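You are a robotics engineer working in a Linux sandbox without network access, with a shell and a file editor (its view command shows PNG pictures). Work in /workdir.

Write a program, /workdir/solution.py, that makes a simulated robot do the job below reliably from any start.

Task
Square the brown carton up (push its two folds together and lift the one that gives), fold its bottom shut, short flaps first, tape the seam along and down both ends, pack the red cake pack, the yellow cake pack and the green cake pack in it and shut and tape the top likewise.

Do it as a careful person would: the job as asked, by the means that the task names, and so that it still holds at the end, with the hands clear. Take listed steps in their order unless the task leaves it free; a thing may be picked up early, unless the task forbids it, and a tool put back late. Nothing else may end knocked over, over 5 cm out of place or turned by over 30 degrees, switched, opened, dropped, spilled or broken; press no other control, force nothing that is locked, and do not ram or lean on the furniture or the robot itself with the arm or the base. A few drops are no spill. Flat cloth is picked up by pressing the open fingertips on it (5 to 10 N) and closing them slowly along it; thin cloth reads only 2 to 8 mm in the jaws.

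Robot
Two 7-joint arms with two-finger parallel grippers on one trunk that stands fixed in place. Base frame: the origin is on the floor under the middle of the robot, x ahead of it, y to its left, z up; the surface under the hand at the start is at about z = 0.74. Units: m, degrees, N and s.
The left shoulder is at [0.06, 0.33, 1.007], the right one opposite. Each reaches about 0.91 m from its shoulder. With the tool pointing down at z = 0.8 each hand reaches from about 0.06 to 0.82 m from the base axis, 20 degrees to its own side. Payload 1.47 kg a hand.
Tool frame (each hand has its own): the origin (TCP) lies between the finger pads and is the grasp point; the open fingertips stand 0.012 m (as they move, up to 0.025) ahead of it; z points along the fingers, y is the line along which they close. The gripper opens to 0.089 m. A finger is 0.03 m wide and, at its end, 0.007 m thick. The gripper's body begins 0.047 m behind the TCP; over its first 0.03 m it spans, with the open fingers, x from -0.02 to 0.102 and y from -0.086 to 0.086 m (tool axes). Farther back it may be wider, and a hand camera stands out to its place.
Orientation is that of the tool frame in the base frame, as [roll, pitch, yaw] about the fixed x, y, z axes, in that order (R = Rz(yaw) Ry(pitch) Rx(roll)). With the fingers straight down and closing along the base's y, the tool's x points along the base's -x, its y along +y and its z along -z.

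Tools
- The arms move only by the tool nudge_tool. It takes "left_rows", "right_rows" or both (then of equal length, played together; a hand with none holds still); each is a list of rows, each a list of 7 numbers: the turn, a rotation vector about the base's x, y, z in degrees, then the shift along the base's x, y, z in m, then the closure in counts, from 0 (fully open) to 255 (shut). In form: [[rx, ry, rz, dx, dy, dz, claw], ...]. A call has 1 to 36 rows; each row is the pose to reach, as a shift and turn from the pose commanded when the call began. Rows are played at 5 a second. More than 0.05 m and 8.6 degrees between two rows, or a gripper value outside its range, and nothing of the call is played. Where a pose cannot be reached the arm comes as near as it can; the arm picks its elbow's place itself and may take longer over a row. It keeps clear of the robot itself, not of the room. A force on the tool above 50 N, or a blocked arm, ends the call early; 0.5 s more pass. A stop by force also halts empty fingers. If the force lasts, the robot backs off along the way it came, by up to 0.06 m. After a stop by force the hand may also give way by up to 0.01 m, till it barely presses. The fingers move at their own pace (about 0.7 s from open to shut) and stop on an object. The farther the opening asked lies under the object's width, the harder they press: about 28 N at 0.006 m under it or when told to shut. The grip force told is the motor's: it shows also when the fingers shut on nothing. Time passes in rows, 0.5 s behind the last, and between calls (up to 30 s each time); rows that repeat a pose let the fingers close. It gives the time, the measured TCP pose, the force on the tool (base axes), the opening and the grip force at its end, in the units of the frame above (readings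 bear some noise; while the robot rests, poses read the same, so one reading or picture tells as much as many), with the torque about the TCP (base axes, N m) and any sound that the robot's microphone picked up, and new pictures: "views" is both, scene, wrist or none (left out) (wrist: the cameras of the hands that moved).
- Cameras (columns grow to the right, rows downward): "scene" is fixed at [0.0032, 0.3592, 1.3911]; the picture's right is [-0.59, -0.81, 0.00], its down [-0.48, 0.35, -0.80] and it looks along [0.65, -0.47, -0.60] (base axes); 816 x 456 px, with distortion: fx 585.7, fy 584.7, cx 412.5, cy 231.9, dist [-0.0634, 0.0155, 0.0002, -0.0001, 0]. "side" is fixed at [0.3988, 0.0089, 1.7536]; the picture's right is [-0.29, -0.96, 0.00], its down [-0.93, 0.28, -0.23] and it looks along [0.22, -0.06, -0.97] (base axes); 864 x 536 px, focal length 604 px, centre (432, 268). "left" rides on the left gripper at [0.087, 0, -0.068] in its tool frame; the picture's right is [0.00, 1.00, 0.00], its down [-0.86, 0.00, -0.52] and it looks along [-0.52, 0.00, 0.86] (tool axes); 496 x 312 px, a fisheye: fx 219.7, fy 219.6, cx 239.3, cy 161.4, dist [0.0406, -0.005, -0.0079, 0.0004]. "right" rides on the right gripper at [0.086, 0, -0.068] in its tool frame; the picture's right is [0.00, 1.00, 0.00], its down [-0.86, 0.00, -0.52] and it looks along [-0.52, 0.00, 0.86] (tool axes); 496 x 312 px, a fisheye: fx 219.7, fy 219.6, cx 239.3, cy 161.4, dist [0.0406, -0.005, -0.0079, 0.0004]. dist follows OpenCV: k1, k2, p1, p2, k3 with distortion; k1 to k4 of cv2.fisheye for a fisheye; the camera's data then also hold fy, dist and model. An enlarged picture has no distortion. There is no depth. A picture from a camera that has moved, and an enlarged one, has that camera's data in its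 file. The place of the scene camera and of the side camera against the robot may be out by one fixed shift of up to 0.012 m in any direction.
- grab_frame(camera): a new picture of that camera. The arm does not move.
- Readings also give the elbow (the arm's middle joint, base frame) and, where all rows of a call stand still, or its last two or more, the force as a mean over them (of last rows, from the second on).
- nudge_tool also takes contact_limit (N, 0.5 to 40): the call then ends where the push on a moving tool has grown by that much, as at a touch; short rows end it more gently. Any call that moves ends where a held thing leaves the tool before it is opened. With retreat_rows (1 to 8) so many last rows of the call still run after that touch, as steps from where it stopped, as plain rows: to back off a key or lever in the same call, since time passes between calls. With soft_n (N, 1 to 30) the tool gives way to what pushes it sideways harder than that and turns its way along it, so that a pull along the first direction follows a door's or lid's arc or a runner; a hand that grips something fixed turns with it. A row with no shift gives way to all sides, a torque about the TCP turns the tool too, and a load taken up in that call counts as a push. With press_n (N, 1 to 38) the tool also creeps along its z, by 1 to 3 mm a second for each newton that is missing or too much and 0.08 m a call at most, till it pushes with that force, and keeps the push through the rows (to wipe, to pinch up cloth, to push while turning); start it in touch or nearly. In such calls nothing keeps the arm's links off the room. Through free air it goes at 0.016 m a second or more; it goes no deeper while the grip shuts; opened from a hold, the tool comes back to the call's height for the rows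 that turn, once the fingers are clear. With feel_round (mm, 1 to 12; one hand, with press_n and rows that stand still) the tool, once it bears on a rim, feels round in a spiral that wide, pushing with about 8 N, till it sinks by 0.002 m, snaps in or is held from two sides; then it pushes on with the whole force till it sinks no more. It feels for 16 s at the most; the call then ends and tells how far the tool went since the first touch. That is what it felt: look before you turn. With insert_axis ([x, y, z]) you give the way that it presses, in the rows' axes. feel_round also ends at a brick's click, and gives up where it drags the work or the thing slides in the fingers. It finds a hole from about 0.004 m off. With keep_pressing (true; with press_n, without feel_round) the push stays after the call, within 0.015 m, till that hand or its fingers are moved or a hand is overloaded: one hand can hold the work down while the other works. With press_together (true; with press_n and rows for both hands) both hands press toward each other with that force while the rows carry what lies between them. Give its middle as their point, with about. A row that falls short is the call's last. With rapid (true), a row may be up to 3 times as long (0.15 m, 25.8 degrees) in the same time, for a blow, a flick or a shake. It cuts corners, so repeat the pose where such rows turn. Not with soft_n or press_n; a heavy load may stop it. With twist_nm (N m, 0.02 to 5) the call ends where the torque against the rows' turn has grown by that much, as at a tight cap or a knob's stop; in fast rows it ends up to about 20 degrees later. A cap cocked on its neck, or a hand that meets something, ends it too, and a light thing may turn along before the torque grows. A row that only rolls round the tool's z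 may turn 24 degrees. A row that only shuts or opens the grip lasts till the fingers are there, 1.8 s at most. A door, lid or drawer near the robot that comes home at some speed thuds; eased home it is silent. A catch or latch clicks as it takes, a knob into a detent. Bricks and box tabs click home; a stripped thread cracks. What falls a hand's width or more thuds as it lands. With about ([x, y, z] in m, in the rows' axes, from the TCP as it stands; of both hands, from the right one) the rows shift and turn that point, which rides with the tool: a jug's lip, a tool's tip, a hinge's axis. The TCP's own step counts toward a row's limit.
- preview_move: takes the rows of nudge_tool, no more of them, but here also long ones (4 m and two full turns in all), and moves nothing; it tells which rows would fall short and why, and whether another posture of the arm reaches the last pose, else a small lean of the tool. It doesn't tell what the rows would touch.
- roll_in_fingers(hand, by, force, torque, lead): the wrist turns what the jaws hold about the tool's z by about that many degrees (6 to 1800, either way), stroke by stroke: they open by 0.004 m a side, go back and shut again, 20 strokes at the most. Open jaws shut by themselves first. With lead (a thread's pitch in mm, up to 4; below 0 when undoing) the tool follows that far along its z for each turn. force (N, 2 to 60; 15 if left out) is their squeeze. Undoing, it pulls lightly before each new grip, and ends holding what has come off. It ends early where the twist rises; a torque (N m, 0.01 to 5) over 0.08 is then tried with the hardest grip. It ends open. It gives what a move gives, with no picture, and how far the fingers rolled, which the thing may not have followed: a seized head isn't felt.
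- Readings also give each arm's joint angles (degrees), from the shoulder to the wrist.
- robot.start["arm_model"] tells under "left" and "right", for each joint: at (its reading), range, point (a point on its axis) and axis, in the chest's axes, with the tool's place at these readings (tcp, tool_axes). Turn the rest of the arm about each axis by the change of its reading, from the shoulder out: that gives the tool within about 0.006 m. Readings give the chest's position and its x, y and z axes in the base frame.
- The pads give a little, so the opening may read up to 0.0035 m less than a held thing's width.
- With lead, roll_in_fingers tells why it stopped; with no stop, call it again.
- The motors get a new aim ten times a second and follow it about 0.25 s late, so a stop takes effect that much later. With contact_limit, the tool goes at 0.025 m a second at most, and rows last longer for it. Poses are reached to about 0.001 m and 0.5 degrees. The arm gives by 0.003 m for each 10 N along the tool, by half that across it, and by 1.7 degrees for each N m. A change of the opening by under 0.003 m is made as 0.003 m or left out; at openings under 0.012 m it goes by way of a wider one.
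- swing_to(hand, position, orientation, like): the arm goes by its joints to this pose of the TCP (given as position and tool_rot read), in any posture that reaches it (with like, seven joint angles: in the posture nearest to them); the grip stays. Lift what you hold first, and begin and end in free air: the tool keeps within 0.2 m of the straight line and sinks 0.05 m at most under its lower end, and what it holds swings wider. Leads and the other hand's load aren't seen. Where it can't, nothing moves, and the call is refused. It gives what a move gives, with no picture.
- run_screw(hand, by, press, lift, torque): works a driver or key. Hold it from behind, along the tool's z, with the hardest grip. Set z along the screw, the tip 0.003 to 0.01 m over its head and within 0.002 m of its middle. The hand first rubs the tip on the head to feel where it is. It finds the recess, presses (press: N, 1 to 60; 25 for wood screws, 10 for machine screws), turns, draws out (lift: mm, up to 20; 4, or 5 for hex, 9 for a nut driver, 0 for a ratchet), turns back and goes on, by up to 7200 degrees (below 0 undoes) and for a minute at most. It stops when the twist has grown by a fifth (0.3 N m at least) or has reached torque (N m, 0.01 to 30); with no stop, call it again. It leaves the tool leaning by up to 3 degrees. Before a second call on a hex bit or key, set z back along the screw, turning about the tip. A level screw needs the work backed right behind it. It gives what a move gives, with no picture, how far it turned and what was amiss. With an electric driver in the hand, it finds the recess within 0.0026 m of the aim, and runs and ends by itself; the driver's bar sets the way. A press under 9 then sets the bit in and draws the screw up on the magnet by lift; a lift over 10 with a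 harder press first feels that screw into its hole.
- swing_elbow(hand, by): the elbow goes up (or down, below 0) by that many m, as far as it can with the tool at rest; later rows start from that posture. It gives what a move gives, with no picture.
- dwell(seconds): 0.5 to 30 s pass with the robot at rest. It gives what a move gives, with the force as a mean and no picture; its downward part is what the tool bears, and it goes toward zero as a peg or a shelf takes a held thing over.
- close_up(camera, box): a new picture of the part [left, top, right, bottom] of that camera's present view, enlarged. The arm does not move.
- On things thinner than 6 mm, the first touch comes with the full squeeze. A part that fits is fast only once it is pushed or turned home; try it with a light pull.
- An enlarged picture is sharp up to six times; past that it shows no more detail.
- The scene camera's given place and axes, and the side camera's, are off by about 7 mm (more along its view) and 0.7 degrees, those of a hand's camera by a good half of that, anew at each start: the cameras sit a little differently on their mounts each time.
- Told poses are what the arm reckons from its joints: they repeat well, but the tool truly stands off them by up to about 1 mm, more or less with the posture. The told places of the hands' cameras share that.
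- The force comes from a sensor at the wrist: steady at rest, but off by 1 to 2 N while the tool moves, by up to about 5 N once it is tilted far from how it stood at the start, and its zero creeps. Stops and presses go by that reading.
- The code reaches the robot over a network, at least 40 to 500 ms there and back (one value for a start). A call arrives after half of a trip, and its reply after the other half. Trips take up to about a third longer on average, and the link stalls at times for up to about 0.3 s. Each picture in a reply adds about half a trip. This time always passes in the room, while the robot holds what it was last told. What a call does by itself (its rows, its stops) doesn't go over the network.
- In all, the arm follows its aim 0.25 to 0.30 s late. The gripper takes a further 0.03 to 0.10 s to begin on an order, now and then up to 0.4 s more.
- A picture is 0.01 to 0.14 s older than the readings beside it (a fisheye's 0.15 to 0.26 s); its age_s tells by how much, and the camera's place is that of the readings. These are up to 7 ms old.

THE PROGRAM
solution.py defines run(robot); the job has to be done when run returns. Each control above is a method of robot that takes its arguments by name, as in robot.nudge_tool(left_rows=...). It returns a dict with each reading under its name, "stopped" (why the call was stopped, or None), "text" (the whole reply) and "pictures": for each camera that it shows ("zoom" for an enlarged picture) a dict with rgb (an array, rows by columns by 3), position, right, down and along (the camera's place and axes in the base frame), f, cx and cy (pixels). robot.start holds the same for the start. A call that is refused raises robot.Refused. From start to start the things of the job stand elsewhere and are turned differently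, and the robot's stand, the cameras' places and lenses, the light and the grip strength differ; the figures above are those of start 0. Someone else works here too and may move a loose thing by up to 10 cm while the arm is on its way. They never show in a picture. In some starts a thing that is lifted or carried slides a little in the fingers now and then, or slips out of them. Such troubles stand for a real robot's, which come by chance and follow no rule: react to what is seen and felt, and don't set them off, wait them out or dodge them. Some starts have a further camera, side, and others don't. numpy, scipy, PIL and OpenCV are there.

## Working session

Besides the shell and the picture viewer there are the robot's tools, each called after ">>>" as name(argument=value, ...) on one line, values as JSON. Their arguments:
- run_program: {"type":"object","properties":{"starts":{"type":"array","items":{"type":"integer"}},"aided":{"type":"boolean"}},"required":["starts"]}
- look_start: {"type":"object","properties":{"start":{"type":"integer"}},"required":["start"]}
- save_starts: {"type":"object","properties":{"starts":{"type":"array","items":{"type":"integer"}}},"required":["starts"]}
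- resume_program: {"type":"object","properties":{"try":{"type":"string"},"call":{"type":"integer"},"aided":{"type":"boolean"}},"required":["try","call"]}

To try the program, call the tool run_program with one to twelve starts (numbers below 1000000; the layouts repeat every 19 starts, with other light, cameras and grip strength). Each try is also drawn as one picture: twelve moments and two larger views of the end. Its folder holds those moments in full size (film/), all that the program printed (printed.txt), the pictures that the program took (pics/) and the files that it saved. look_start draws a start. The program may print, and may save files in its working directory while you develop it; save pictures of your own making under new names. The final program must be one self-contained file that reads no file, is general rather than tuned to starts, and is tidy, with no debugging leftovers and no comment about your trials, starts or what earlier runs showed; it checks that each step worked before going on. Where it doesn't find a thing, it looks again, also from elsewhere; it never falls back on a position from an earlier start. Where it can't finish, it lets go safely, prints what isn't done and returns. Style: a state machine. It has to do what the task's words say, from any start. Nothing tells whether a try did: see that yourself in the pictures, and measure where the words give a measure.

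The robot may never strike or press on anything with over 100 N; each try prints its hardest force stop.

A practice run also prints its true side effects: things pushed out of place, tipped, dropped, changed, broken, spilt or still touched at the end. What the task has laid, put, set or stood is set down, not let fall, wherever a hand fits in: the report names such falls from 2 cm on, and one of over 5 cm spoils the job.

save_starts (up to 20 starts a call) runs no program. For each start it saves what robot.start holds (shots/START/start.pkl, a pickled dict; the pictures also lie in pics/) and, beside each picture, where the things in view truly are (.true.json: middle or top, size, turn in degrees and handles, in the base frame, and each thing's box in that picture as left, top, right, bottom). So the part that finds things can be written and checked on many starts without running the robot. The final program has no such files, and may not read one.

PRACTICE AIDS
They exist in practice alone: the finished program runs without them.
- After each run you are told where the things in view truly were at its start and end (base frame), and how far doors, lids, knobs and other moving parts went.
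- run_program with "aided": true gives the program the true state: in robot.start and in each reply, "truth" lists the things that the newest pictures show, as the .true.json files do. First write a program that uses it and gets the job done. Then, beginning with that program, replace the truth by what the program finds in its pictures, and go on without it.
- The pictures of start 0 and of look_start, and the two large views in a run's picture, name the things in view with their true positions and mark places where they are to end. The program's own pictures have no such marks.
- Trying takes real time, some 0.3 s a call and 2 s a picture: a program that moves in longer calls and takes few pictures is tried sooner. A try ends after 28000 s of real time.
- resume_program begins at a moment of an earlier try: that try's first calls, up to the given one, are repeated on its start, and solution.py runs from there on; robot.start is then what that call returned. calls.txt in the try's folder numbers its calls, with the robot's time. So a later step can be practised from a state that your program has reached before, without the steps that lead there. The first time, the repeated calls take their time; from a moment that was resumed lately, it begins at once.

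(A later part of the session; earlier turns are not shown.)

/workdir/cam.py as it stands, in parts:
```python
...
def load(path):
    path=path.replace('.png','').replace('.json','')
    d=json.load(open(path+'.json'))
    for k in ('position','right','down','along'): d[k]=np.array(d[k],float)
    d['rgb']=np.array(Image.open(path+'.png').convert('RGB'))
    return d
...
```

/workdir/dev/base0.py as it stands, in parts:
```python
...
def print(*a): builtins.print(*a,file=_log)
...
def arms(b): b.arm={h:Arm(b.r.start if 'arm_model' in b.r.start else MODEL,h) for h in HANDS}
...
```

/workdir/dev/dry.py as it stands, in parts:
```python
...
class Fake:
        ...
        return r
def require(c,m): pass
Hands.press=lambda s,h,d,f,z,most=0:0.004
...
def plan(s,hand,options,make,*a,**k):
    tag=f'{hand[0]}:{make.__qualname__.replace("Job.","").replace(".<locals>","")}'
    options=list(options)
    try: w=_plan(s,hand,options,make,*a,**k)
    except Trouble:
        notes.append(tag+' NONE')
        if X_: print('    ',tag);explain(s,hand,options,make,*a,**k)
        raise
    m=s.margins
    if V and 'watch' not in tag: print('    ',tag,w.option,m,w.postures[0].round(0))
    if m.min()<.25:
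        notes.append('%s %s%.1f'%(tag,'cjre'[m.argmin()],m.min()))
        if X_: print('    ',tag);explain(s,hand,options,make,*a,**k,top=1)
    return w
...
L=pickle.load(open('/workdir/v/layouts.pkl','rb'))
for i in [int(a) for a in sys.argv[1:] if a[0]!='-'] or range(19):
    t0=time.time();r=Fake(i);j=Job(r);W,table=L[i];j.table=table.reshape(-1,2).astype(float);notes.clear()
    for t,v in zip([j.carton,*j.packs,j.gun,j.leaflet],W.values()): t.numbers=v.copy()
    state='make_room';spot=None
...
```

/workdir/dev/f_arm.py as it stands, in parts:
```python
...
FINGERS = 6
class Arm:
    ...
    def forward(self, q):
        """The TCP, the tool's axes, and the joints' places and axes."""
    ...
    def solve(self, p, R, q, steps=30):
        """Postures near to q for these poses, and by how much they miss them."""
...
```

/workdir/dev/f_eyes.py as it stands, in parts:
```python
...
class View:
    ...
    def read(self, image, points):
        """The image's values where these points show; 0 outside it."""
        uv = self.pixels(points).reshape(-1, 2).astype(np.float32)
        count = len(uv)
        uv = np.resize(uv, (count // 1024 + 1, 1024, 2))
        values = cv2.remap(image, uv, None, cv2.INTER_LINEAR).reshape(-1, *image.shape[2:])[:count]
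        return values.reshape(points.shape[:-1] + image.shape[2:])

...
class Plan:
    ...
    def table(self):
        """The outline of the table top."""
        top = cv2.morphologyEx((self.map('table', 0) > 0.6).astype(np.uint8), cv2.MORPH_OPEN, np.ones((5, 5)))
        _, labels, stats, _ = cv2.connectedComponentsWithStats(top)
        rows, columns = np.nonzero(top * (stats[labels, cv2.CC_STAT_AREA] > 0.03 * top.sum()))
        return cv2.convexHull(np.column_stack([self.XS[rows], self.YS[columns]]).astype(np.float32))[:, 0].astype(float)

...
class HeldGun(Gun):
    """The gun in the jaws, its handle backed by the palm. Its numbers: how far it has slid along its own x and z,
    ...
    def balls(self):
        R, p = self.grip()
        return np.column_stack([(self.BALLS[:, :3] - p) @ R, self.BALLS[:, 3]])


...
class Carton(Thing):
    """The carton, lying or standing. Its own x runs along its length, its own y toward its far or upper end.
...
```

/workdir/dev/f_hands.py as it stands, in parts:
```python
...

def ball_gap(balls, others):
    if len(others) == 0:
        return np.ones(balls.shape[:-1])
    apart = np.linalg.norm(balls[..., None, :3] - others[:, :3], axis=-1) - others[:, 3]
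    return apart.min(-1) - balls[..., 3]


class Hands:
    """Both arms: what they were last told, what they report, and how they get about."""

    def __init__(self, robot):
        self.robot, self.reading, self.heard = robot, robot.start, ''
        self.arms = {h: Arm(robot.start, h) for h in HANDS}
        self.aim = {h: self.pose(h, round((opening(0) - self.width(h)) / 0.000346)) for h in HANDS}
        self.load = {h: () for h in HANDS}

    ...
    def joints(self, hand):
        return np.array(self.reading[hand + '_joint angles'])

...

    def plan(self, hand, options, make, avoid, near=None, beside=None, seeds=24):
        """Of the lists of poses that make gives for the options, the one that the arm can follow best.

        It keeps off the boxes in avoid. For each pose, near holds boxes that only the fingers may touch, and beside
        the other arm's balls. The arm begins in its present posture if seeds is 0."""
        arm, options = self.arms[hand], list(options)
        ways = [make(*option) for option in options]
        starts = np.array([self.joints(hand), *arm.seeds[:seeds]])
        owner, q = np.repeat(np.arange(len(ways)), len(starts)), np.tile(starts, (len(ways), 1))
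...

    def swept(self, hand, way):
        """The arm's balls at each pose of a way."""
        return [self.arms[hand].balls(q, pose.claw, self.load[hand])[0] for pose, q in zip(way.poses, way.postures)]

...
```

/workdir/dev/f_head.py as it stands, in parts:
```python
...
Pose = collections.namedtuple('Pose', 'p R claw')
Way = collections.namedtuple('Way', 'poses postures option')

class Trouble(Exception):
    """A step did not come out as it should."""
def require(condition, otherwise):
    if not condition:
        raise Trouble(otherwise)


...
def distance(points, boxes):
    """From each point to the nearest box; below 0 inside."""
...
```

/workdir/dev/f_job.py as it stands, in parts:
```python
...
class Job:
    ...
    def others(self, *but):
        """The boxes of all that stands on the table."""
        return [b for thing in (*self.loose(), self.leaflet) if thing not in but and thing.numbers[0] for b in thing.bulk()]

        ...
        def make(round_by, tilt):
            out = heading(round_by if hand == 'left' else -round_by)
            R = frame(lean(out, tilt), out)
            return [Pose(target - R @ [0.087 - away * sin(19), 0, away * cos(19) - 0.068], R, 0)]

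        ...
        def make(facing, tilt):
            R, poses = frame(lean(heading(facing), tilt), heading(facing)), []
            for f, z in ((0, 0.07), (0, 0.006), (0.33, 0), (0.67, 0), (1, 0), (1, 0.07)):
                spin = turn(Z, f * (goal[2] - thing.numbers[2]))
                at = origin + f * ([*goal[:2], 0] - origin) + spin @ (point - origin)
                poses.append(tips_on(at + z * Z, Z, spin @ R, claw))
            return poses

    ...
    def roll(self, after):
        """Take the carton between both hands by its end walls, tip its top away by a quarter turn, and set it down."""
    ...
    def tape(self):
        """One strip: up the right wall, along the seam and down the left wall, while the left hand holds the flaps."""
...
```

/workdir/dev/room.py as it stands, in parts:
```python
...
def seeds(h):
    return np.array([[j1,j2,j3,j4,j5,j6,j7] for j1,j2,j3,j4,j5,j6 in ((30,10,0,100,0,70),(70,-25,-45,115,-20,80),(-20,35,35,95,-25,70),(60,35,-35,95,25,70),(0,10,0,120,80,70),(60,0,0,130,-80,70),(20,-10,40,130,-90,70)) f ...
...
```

```bash
cd /workdir && python3 - <<'EOF'
s=open('/workdir/dev/dry.py').read()
i=s.index("for i in [int(a)")
open('/workdir/dev/drylib.py','w').write(s[:i]+'''def setup(i):
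    r=Fake(i);j=Job(r);W,table=L[i];j.table=table.reshape(-1,2).astype(float);notes.clear()
    for t,v in zip([j.carton,*j.packs,j.gun,j.leaflet],W.values()): t.numbers=v.copy()
    return r,j
''')
m=s[i:].replace('''t0=time.time();r=Fake(i);j=Job(r);W,table=L[i];j.table=table.reshape(-1,2).astype(float);notes.clear()
    for t,v in zip([j.carton,*j.packs,j.gun,j.leaflet],W.values()): t.numbers=v.copy()''','t0=time.time();r,j=setup(i)')
open('/workdir/dev/dry.py','w').write("exec(open('/workdir/dev/drylib.py').read())\n"+m)
EOF
cat > dev/scan1.py <<'EOF'
exec(open('/workdir/dev/drylib.py').read())
log=[]
_p=Hands.plan
def p2(s,*a,**k):
    try: w=_p(s,*a,**k)
    except Trouble: log.append('--');raise
    log.append('%s%.1f'%('cjre'[s.margins.argmin()],s.margins.min()));return w
Hands.plan=p2
Hands.travel=lambda s,h,w,a:(_ for _ in ()).throw(Trouble('x'))
for x in map(float,sys.argv[1:]):
  for y in (-.08,-.14,-.2):
    line=f'x{x:.2f} y{y:.2f}'
    for yaw in (-60,-70,-80,-90):
        r,j=setup(0);j.packs=[];j.leaflet.numbers[0]=1.0;j.gun.numbers[:]=[.66,-.6,0]
        j.carton=Carton(False,False,x,y,-88);log.clear()
        try: j.roll(Carton(True,False,x,y,yaw))
        except Trouble: pass
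        a=' '.join(log);log.clear()
        j.carton=Carton(True,False,x,y,yaw,90,(87,87,50,50));j.held=HeldGun();j.hands.load['right']=j.held.balls()
        try: j.tape()
        except Trouble: pass
        line+=f' | {yaw}: {a:11s} T {" ".join(log):16s}'
    print(line,flush=True)
EOF
(python3 dev/scan1.py .44 .48 .52 > v/d1.txt &  python3 dev/scan1.py .55 .58 .61 > v/d2.txt; wait; cat v/d1.txt v/d2.txt); python3 - <<'EOF'
import pickle
L=pickle.load(open('/workdir/v/layouts.pkl','rb'))
print([round(float(L[i][1][...,0].min()),2) for i in L])
print([round(float(L[i][0]['leaflet'][0]),2) for i in L])
EOF
```

```text
x0.44 y-0.08 | -60: c1.4 c1.1   T j0.9 j1.3 c1.0   | -70: c1.4 r1.2   T j1.3 e1.5 c1.0   | -80: c1.3 c1.4   T r1.1 e1.5 c1.0   | -90: c1.3 c1.4   T r0.0 j1.3 c0.4  
x0.44 y-0.14 | -60: c1.4 c1.1   T j0.8 j1.1 c1.0   | -70: c1.4 j1.4   T j1.0 e1.5 c1.0   | -80: c1.4 c1.4   T e1.5 e1.5 c1.0   | -90: c1.4 c1.4   T r1.2 j1.4 c0.4  
x0.44 y-0.20 | -60: c1.4 j1.1   T j0.7 j1.4 c1.0   | -70: c1.4 c1.1   T j0.7 e1.5 c1.0   | -80: c1.4 c1.4   T j1.0 e1.5 c1.0   | -90: c1.4 c1.4   T r0.9 e1.5 c0.4  
x0.48 y-0.08 | -60: c1.4 c0.7   T r0.8 e1.5 c1.0   | -70: c1.4 c1.1   T j1.1 e1.5 c1.0   | -80: c1.3 c1.4   T r1.0 e1.5 c0.5   | -90: c1.4 c1.4   T --              
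x0.48 y-0.14 | -60: c1.4 c0.7   T j0.9 j1.3 c1.0   | -70: c1.4 c1.1   T j0.9 e1.5 c1.0   | -80: c1.4 e1.4   T j1.4 e1.5 c0.6   | -90: c1.4 c1.4   T r1.0 j1.2 c0.0  
x0.48 y-0.20 | -60: c1.4 c0.7   T j0.9 e1.5 c1.0   | -70: c1.4 r1.2   T j0.7 e1.5 c1.0   | -80: c1.4 c1.3   T j1.1 e1.5 c0.6   | -90: c1.4 c1.4   T e1.5 r1.1 c-0.2 
x0.52 y-0.08 | -60: c1.4 c0.7   T j0.6 e1.5 c1.0   | -70: c1.4 r1.0   T j1.1 e1.5 c1.0   | -80: c1.4 j1.3   T r0.7 j1.4 c0.4   | -90: c1.4 c1.4   T --              
x0.52 y-0.14 | -60: c1.4 c0.7   T r1.0 e1.4 c1.0   | -70: c1.4 r0.8   T j0.8 e1.5 c1.0   | -80: c1.4 c1.3   T j1.3 j1.5 c0.4   | -90: c1.4 c1.4   T r0.6 e1.5 --    
x0.52 y-0.20 | -60: c1.4 r0.6   T j1.1 j1.3 c1.0   | -70: c1.4 c0.7   T r0.8 e1.5 c0.6   | -80: c1.4 c1.3   T j1.0 r1.2 c0.4   | -90: c1.3 c1.3   T e1.4 e1.5 --    
[0.37, 0.37, 0.32, 0.32, 0.42, 0.28, 0.43, 0.41, 0.37, 0.37, 0.32, 0.31, 0.32, 0.41, 0.47, 0.37, 0.37, 0.28, 0.47]
[0.83, 0.85, 0.74, 0.81, 0.86, 0.77, 0.88, 0.85, 0.75, 0.85, 0.8, 0.81, 0.78, 0.88, 0.93, 0.8, 0.83, 0.74, 0.88]bash:  4800 Killed                     python3 dev/scan1.py .55 .58 .61 > v/d2.txt
```

```bash
cd /workdir && free -m | head -2 && python3 - <<'EOF'
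s=open('/workdir/dev/f_hands.py').read()
old=s[s.index("def ball_gap"):s.index("class Hands")]
new='''def ball_gap(balls, others):
    """From each ball to the nearest of the others."""
    least = np.ones(balls.shape[:-1])
    centres = np.ascontiguousarray(balls[..., :3])
    squares = np.einsum('...i,...i', centres, centres)
    for other in others:
        least = np.minimum(least, np.sqrt(np.abs(squares - centres @ (2 * other[:3]) + other[:3] @ other[:3])) - other[3])
    return least - balls[..., 3]


'''
s=s.replace(old,new)
old=s[s.index("    def plan("):s.index("    def swept(")]
new='''    def plans(self, hand, options, make, avoid, near=None, beside=None, seeds=24):
        """For each option, make gives a list of poses: these as ways for the arm, those that it can follow best first.

        The arm keeps off the boxes in avoid. For each pose, near holds boxes that only the fingers may touch, and
        beside the other arm's balls. The arm begins in its present posture if seeds is 0."""
        arm, options = self.arms[hand], list(options)
        ways = [make(*option) for option in options]
        starts = np.array([self.joints(hand), *arm.seeds[:seeds]])
        owner, q = np.repeat(np.arange(len(ways)), len(starts)), np.tile(starts, (len(ways), 1))
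        postures, margins = np.zeros((len(q), 0, 7)), np.full((len(q), 4), 1.5)
        for k, poses in enumerate(zip(*ways)):
            q, error = arm.solve(np.array([x.p for x in poses])[owner], np.array([x.R for x in poses])[owner], q, 8 if k else 25)
            balls = arm.balls(q, poses[0].claw, self.load[hand])
            margins = np.minimum(margins, np.column_stack([np.full(len(q), 1.5), *arm.ease(q, balls), 1.5 - error / 0.001]))
            able = margins.min(1) > -0.2
            margins[able, 0] = np.minimum(margins[able, 0], clearance(balls[able], avoid, near[k] if near else (),
                                                                      beside[k] if beside else ()) / 0.03)
            keep = margins.min(1) > -0.2
            if not keep.any():
                return []
            postures = np.concatenate([postures, q[:, None]], 1)
            owner, q, postures, margins = owner[keep], q[keep], postures[keep], margins[keep]
        scores = (np.minimum(margins, 1).min(1) + 0.1 * margins.sum(1) + 0.2 * arm.forward(postures[:, 0])[2][:, 3, 2]
                  - 0.001 * np.abs(postures[:, 0] - starts[0]).max(1))
        best = {owner[i]: i for i in np.argsort(scores)}.values()
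        return [Way(ways[owner[i]], postures[i], options[owner[i]], margins[i]) for i in sorted(best, key=lambda i: -scores[i])]

    def plan(self, hand, *arguments, **named):
        ways = self.plans(hand, *arguments, **named)
        require(ways, f'the {hand} arm has no clear way for the next move')
        return ways[0]

'''
s=s.replace(old,new)
s=s.replace('''class Hands:''','''def clearance(balls, avoid, near, beside):
    """The least gap for each set of an arm's balls. The fingers may come closer to all things, and touch the near ones."""
    gap = distance(balls[..., :3], avoid) - balls[..., 3]
    gap[:, :FINGERS] += 0.02
    rest = balls[:, FINGERS:]
    gap[:, FINGERS:] = np.minimum(gap[:, FINGERS:], distance(rest[..., :3], near) - rest[..., 3] + 0.012)
    return np.minimum(gap, ball_gap(balls, beside)).min(1)


class Hands:''')
open('/workdir/dev/f_hands.py','w').write(s)
s=open('/workdir/dev/f_arm.py').read()
s=s.rstrip('\n')+'''

    def ease(self, q, balls):
        """How far the joints are from their stops, and the arm from being stretched or cramped; 1 is ample."""
        wrist, elbow = balls[:, -3, :3], balls[:, -1, :3]
        stops = np.min([*(q - self.low).T, *(self.high - q).T, np.abs(q[:, 5]) + 5], axis=0) - 3
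        stretch = np.min([0.649 - np.linalg.norm(wrist - self.shoulder, axis=1), elbow[:, 0] + 0.04, elbow[:, 2] - 1.04], axis=0)
        return stops / 20, stretch / 0.04
'''
open('/workdir/dev/f_arm.py','w').write(s)
s=open('/workdir/dev/f_head.py').read()
s=s.replace("'poses postures option'","'poses postures option margins'")
open('/workdir/dev/f_head.py','w').write(s)
s=open('/workdir/dev/drylib.py').read()
s=s.replace("m=s.margins","m=w.margins")
open('/workdir/dev/drylib.py','w').write(s)
s=open('/workdir/dev/scan1.py').read()
s=s.replace("s.margins","w.margins")
open('/workdir/dev/scan1.py','w').write(s)
EOF
time (python3 dev/scan1.py .55  .57 > v/d1.txt &  python3 dev/scan1.py  .59 > v/d2.txt; wait; cat v/d1.txt v/d2.txt)
```

```text
               total        used        free      shared  buff/cache   available
Mem:            3984         317        3698          13         184        3666Traceback (most recent call last):
  File "/workdir/dev/scan1.py", line 16, in <module>
    try: j.roll(Carton(True,False,x,y,yaw))
         ~~~~~~^^^^^^^^^^^^^^^^^^^^^^^^^^^^
  File "f_job", line 317, in roll
  File "/workdir/dev/scan1.py", line 5, in p2
    try: w=_p(s,*a,**k)
           ~~^^^^^^^^^^
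  File "<string>", line 38, in plan
  File "f_hands", line 159, in plan
IndexError: list index out of range
Traceback (most recent call last):
  File "/workdir/dev/scan1.py", line 20, in <module>
    try: j.tape()
         ~~~~~~^^
  File "f_job", line 494, in tape
  File "/workdir/dev/scan1.py", line 5, in p2
    try: w=_p(s,*a,**k)
           ~~^^^^^^^^^^
  File "<string>", line 38, in plan
  File "f_hands", line 159, in plan
IndexError: list index out of range

real	0m5.977s
user	0m6.961s
sys	0m0.122s
```

```bash
cd /workdir && sed -i "s/^def require(c,m): pass/def require(c,m):\n    if 'no clear way' in m and not c: raise Trouble(m)/" dev/drylib.py && time (python3 dev/scan1.py .55  .57 > v/d1.txt &  python3 dev/scan1.py  .59 > v/d2.txt; wait; cat v/d1.txt v/d2.txt)
```

```text
x0.55 y-0.08 | -60: j1.0 r0.2   T j0.4 e1.5 c1.0   | -70: j1.0 c0.7   T j1.0 e1.5 r0.8   | -80: j1.0 c1.1   T r0.5 j1.1 c0.3   | -90: c1.4 c1.4   T --              
x0.55 y-0.14 | -60: c1.4 r0.1   T j0.7 e1.5 c1.0   | -70: c1.4 c0.7   T j0.7 e1.5 c0.6   | -80: c1.4 c1.1   T j1.2 r1.3 c0.3   | -90: c1.4 c1.3   T r0.3 e1.5 --    
x0.55 y-0.20 | -60: c1.4 --     T r0.6 e1.5 c1.0   | -70: c1.4 c0.7   T j0.4 r1.3 c0.6   | -80: c1.4 r0.8   T j1.0 e1.5 --     | -90: c1.4 c1.3   T j1.4 e1.5 --    
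x0.57 y-0.08 | -60: j1.1 --     T j0.4 e1.5 c1.0   | -70: j1.1 j0.7   T j1.1 e1.5 c0.6   | -80: j1.1 c1.1   T r0.3 j1.0 --     | -90: c1.4 c1.4   T --              
x0.57 y-0.14 | -60: c1.4 --     T r0.4 e1.5 c1.0   | -70: c1.4 r0.7   T j0.6 e1.5 c0.6   | -80: c1.4 r0.9   T j1.1 e1.5 --     | -90: c1.4 c1.3   T r0.1 e1.5 --    
x0.57 y-0.20 | -60: c1.4 --     T r0.1 r1.5 r0.8   | -70: c1.4 r0.4   T j0.3 e1.5 c0.4   | -80: c1.4 c0.7   T j0.9 e1.5 --     | -90: c1.4 c1.3   T r1.2 e1.5 --    
x0.59 y-0.08 | -60: j1.1 --     T j0.3 e1.5 c1.0   | -70: j1.1 r0.4   T j1.0 j1.5 c0.4   | -80: j1.1 c0.8   T r0.1 e1.5 --     | -90: c1.4 c1.3   T --              
x0.59 y-0.14 | -60: c1.4 --     T j0.0 e1.5 r0.8   | -70: c1.4 r0.2   T j0.7 r1.2 c0.4   | -80: c1.4 c0.7   T j1.0 e1.5 --     | -90: c1.4 c1.3   T --              
x0.59 y-0.20 | -60: c1.4 --     T --               | -70: c1.4 --     T j0.2 e1.5 r0.4   | -80: c1.4 c0.7   T j0.8 e1.5 --     | -90: r1.2 r1.1   T r1.0 e1.5 --    
real	0m34.428s
user	0m49.206s
sys	0m0.277s
```

```bash
cd /workdir && cat dev/sq.py dev/e12.py; cat runs/021_start0/log.txt | cut -c1-220 | head -40
```

```text
locL=[-.015,0,.0245];locR=[.015,0,.0245]
def open_carton(b,upto=90):
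    c=b.truth['brown carton'];ex=heading(c['yaw']);ey=np.cross(Z,ex);o=np.array([*c['centre'][:2],0.74])
    P=lambda x,y,z:o+x*ex+y*ey+z*Z
    RL=frame(lean(-ex,7),-ex);RR=frame(lean(ex,12),-ex);cl=140
    b.swing('right',tcp(P(.28,0,.12),RR,locR),RR)
    b.swing('left',tcp(P(-.12,0,.12),RL,locL),RL)
    b.path(left=[(tcp(P(-.118,0,.10),RL,locL),RL,cl),(tcp(P(-.111,0,.012),RL,locL),RL,cl)],right=[(tcp(P(.28,0,.10),RR,locR),RR,cl),(tcp(P(.273,0,.015),RR,locR),RR,cl)])
    b.shift('left',-Z*.02,v=.01,contact_limit=3);zl=b.pose('left')[0][2]
    b.shift('right',-Z*.02,v=.01,contact_limit=3);zr=b.pose('right')[0][2]
    pl=tcp(P(-.111,0,0),RL,locL);pl[2]=zl+.0003
    pr=tcp(P(.273,0,0),RR,locR);pr[2]=zr+.003
    b.path(left=[(pl,RL),(pl+ex*.006,RL),(pl+ex*.012,),(pl+ex*.021,)],right=[(pr,RR),(pr-ex*.008,RR),(pr-ex*.012,),(pr-ex*.019+Z*.02,)],v=.02);b.show('buckle');b.look('scene')
    def poses(th):
        t=np.radians(th)
        over=np.interp(th,[10,20,30,45,60],[1,.8,.55,.25,0.15])
        RL=frame(lean(-ex,np.interp(th,[55,90],[7,22])),-ex)
        RR=frame(lean(ex,np.interp(th,[10,45,90],[12,20,25])),-ex)
        h=np.interp(th,[55,90],[.002,.0105])
        pr=P(.105+.16*np.cos(t)-.010*over,0,.002+.16*np.sin(t))
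        return (tcp(P(-.105+.013*over,0,h),RL,locL),RL),(tcp(pr,RR,locR),RR)
    ps=[poses(t) for t in range(15,upto+1,5)];b.path(left=[p[0] for p in ps],right=[p[1] for p in ps],v=.08);b.show('up');b.look('scene')
    return P,ex,poses
def run(robot):
    b=Bot(robot);arms(b);b.claw={'left':140,'right':140}
    ex=heading(-116);ey=np.cross(Z,ex);o=np.array([.583,-.170,.74])
    P=lambda x,y,z:o+x*ex+y*ey+z*Z
    RL=frame(lean(-ex,33),-ex)
    def L(th,d):
        t=np.radians(th)
        return tcp(P(-.03+(.16-d)*np.cos(t),0,.006+(.16-d)*np.sin(t)),RL,[.015,0,.0245]),RL
    p,R=L(93,-.03);b.shift('left',-ex*.03+Z*.02);b.shift('left',-ex*.02+Z*.10);b.go('left',p-ex*.13,R);b.joints();b.preview(left=[(p+ex*d,R) for d in np.arange(-.1,.11,.01)]);b.path(left=[L(93,-.03),L(93,-.01)]);b.show()
    b.path(left=[L(93,.003),L(93,.003)],v=.02);b.show();b.look('scene')
    b.shift('right',Z*.01+ex*.01,v=.03);b.shift('right',Z*.08+ex*.1);b.show();b.look('right')
    for top in (130,140,150,160):
        b.path(left=[L(t,.003) for t in range(95,top+1,5)],v=.08);b.show(top);b.look('right')
        b.call('dwell',seconds=2);b.show()
        b.path(left=[L(t,.003) for t in range(top-5,94,-5)],v=.08);b.show('back');b.look('right')
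        b.path(left=[L(95,-.03)],v=.03);b.look('right')
        b.call('dwell',seconds=10);b.look('right')
        th=b.truth['left wall']['now'] if 'left wall' in b.fresh else 180-b.truth['back wall']['now']
        if th>88 or th<60: break
        c=b.truth['brown carton'];ex=heading(c['yaw']);ey=np.cross(Z,ex);o=np.array([*c['centre'][:2],0.74])
        b.path(left=[L(th,-.02)]);b.path(left=[L(th,.003)]+[L(t,.003) for t in np.linspace(th,95,6)],v=.03);b.show('again');b.look('right')
    b.call('dwell',seconds=30);b.look('right');b.look('scene')
    q [20.8, 54.5, -3.4, 41.0, 34.7, 89.3, 80.6] [40.7, -3.2, -41.7, 132.6, 31.1, 42.7, -86.3]
  preview every row is in reach {'stopped': None, 'every row is in reach': ''}
[4]  t=59.7 L [0.5979,-0.1378,0.9442] F[0.0,-0.3,0.1] w0.0403 g0.0 R [0.5287,-0.2771,0.9194] F[-1.2,0.4,12.4] w0.0408 g1.8 
[5]  t=61.4 L [0.5982,-0.1379,0.9348] F[0.4,0.2,3.6] w0.0403 g0.7 R [0.5288,-0.2772,0.9192] F[-1.6,-0.4,12.4] w0.0408 g2.1 
    carton ([0.583, -0.17, 0.742], -116.0, 0, '*') bw=86.7 lw=93.3 rw=93.3
[8]  t=64.5 L [0.5979,-0.139,0.9345] F[-0.2,-0.3,3.8] w0.0403 g0.2 R [0.4787,-0.3765,1.0024] F[0.4,0.0,0.2] w0.0401 g0.1 
    carton ([0.583, -0.17, 0.742], -116.0, 0, '*') bw=87.2 lw=92.8 rw=92.8
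[10] 130 t=66.9 L [0.6394,-0.0544,0.8972] F[1.0,0.5,2.7] w0.0403 g0.3 R [0.479,-0.3761,1.002] F[0.2,0.0,0.1] w0.0401 g0.1 
    carton ([0.582, -0.171, 0.742], -116.0, 0, '*') bw=49.7 lw=130.3 rw=130.3
[12]  t=69.6 L [0.6394,-0.0542,0.8969] F[1.3,0.7,2.7] w0.0403 g0.2 R [0.479,-0.3761,1.002] F[0.4,0.1,0.2] w0.0401 g0.1 
[13] back t=71.7 L [0.6004,-0.1344,0.9338] F[0.4,0.4,3.9] w0.0403 g1.0 R [0.4789,-0.3761,1.002] F[0.1,0.1,0.2] w0.0401 g0.1 
    carton ([0.58, -0.175, 0.742], -116.0, 0, '*') bw=83.4 lw=96.6 rw=96.6
    carton ([0.58, -0.175, 0.742], -116.0, 0, '*') bw=103.9 lw=76.1 rw=76.1
    carton ([0.58, -0.175, 0.742], -116.0, 0, '*') bw=103.9 lw=76.1 rw=76.1
[20] again t=89.5 L [0.5974,-0.1387,0.9343] F[-0.3,-0.1,4.5] w0.0408 g1.0 R [0.4789,-0.376,1.002] F[0.3,0.2,0.0] w0.0401 g0.0 
    carton ([0.581, -0.175, 0.742], -116.0, 0, '*') bw=85.2 lw=94.8 rw=94.8
[22] 140 t=92.5 L [0.6444,-0.0425,0.8754] F[0.2,0.0,1.2] w0.0403 g0.1 R [0.479,-0.3761,1.002] F[0.4,0.1,0.1] w0.0401 g0.1 
    carton ([0.572, -0.191, 0.768], -116.0, 14, '*') bw=45.0 lw=135.0 rw=135.0
[24]  t=95.2 L [0.6444,-0.0425,0.8756] F[0.4,0.0,0.8] w0.0403 g0.0 R [0.479,-0.3761,1.002] F[0.3,0.1,0.2] w0.0401 g0.1 
[25] back t=97.7 L [0.5977,-0.1388,0.9339] F[0.6,0.5,4.8] w0.0403 g0.0 R [0.4789,-0.3761,1.002] F[0.3,0.3,0.1] w0.0401 g0.2 
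    carton ([0.571, -0.195, 0.742], -116.0, 0, '*') bw=83.6 lw=96.4 rw=96.4
    carton ([0.571, -0.195, 0.742], -116.0, 0, '*') bw=91.1 lw=88.9 rw=88.9
    carton ([0.571, -0.195, 0.742], -116.0, 0, '*') bw=91.1 lw=88.9 rw=88.9
    carton ([0.571, -0.195, 0.742], -116.0, 0, '*') bw=91.1 lw=88.9 rw=88.9
    carton ([0.571, -0.195, 0.742], -116.0, 0, '*') bw=91.1 lw=88.9 rw=88.9
```

```bash
cd /workdir && df -h . | tail -1 && du -sh runs && ls runs/028_start0 runs/028_start0/pics | head -40 && cat runs/028_start0/pics/$(ls runs/028_start0/pics | grep 'left.json' | tail -1) | head -c 700; echo; sed -n 40,75p dev/base0.py; cat dev/kin.py | sed -n 1,14p; grep -n "def arms" -A8 dev/*.py | head -20
```

```text
/dev/vda        252G  1.8G   80G   3% /
290M	runs
runs/028_start0:
calls.txt
film
film.png
log.txt
pics
printed.txt
solution.py

runs/028_start0/pics:
209_zoom.json
209_zoom.png
210_side.json
210_side.png
211_right.json
211_right.png
217_side.json
217_side.png
218_zoom.json
218_zoom.png
219_left.json
219_left.png
220_zoom.json
220_zoom.png
224_side.json
224_side.png
225_zoom.json
225_zoom.png
226_left.json
226_left.png
227_zoom.json
227_zoom.png
232_side.json
232_side.png
233_zoom.json
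233_zoom.png
234_left.json
234_left.png
235_zoom.json
235_zoom.png
{"position": [0.5, -0.1031, 1.0434], "right": [-0.9935, -0.1132, -0.0036], "down": [-0.1127, 0.9909, -0.0733], "along": [0.0118, -0.0724, -0.9973], "f": 219.7, "cx": 239.3, "cy": 161.4, "fy": 219.6, "dist": [0.0406, -0.005, -0.0079, 0.0004], "model": "fisheye", "age_s": 0.259}
    def call(s,name,**k):
        s.n+=1
        return s.take(getattr(s.r,name)(**k))
    def pose(s,h):
        return np.array(s.last[h+'_position'],float),Rot.from_euler('xyz',s.last[h+'_tool_rot'],degrees=True).as_matrix()
    def swing(s,h,p,R,like=None):
        k={} if like is None else {'like':[float(v) for v in like]}
        r=s.call('swing_to',hand=h,position=[float(v) for v in p],orientation=[float(v) for v in Rot.from_matrix(R).as_euler('xyz',degrees=True)],**k)
        s.cmd[h]=(np.array(p,float),R) if not r['stopped'] else s.pose(h)
        return r
    def path(s,left=None,right=None,v=0.15,w=35,**opt):
        """waypoints: (p,R,claw) with None = keep; both lists the same length"""
        ways={h:x for h,x in (('left',left),('right',right)) if x}
        cur={h:(*s.cmd[h],s.claw[h]) for h in ways};rows={h:[] for h in ways}
        for i in range(max(map(len,ways.values()))):
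            tg={};n=1
            for h,x in ways.items():
                a=cur[h];b=list(x[min(i,len(x)-1)])+[None]*2
                b=[a[j] if b[j] is None else b[j] for j in range(3)];b[0]=np.array(b[0],float);tg[h]=b
                ang=np.degrees(Rot.from_matrix(b[1]@a[1].T).magnitude())
                n=max(n,int(np.ceil(np.linalg.norm(b[0]-a[0])/min(v/5,.048)-1e-6)),int(np.ceil(ang/min(w/5,8.3)-1e-6)))
            for h,b in tg.items():
                a=cur[h];rv=Rot.from_matrix(b[1]@a[1].T).as_rotvec()
                for j in range(1,n+1):
                    f=j/n;rows[h].append((a[0]+f*(b[0]-a[0]),Rot.from_rotvec(f*rv).as_matrix()@a[1],a[2]+f*(b[2]-a[2])))
                cur[h]=b
        N=len(next(iter(rows.values())))
        for i in range(0,N,36):
            k={}
            for h in rows:
                p0,R0=s.cmd[h]
                k[h+'_rows']=[[*map(float,Rot.from_matrix(R@R0.T).as_rotvec(degrees=True)),*map(float,p-p0),int(round(c))] for p,R,c in rows[h][i:i+36]]
            r=s.call('nudge_tool',**k,**opt)
            for h in rows:
                p,R,c=rows[h][i:i+36][-1];s.claw[h]=int(round(c))
                short=[k for k in r if 'short' in k and h in k]
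class Arm:
    """Batch kinematics of one arm in the base frame; angles in degrees."""
    def __init__(s,start,h):
        m=start['arm_model'][h];A=np.array(start['chest axes'],float).T;o=np.array(start['chest position'],float)
        s.at=np.array(m['at'],float);s.lo,s.hi=np.array(m['range'],float).T
        s.pt=np.array(m['point'])@A.T+o;s.ax=np.array(m['axis'])@A.T;s.ax/=np.linalg.norm(s.ax,axis=1)[:,None]
        s.p0=A@m['tcp']+o;s.R0=Rot.from_matrix(A@np.array(m['tool_axes'],float).T).as_matrix()
        s.K=np.array([np.cross(np.eye(3),a) for a in s.ax]);s.K2=s.K@s.K
    def fk(s,q):
        q=np.radians(np.atleast_2d(q)-s.at);n=len(q)
        R=np.tile(np.eye(3),(n,1,1));t=np.zeros((n,3));pts=np.empty((n,7,3));axs=np.empty((n,7,3))
        for i in range(7):
            pts[:,i]=R@s.pt[i]+t;axs[:,i]=R@s.ax[i]
            R=R@(np.eye(3)+np.sin(q[:,i,None,None])*s.K[i]+(1-np.cos(q[:,i,None,None]))*s.K2[i])
dev/base0.py:116:def arms(b): b.arm={h:Arm(b.r.start if 'arm_model' in b.r.start else MODEL,h) for h in HANDS}
dev/base0.py-117-def _preview(s,**ways):
dev/base0.py-118-    k={}
dev/base0.py-119-    for h,x in ways.items():
dev/base0.py-120-        p0,R0=s.cmd[h]
dev/base0.py-121-        k[h+'_rows']=[[*map(float,Rot.from_matrix(R@R0.T).as_rotvec(degrees=True)),*map(float,p-p0),s.claw[h]] for p,R in x]
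dev/base0.py-122-    r=s.r.preview_move(**k);print('  preview',r['text'][:600],{a:v for a,v in r.items() if a not in('text','pictures','truth')});return r
dev/base0.py-123-Bot.preview=_preview
```

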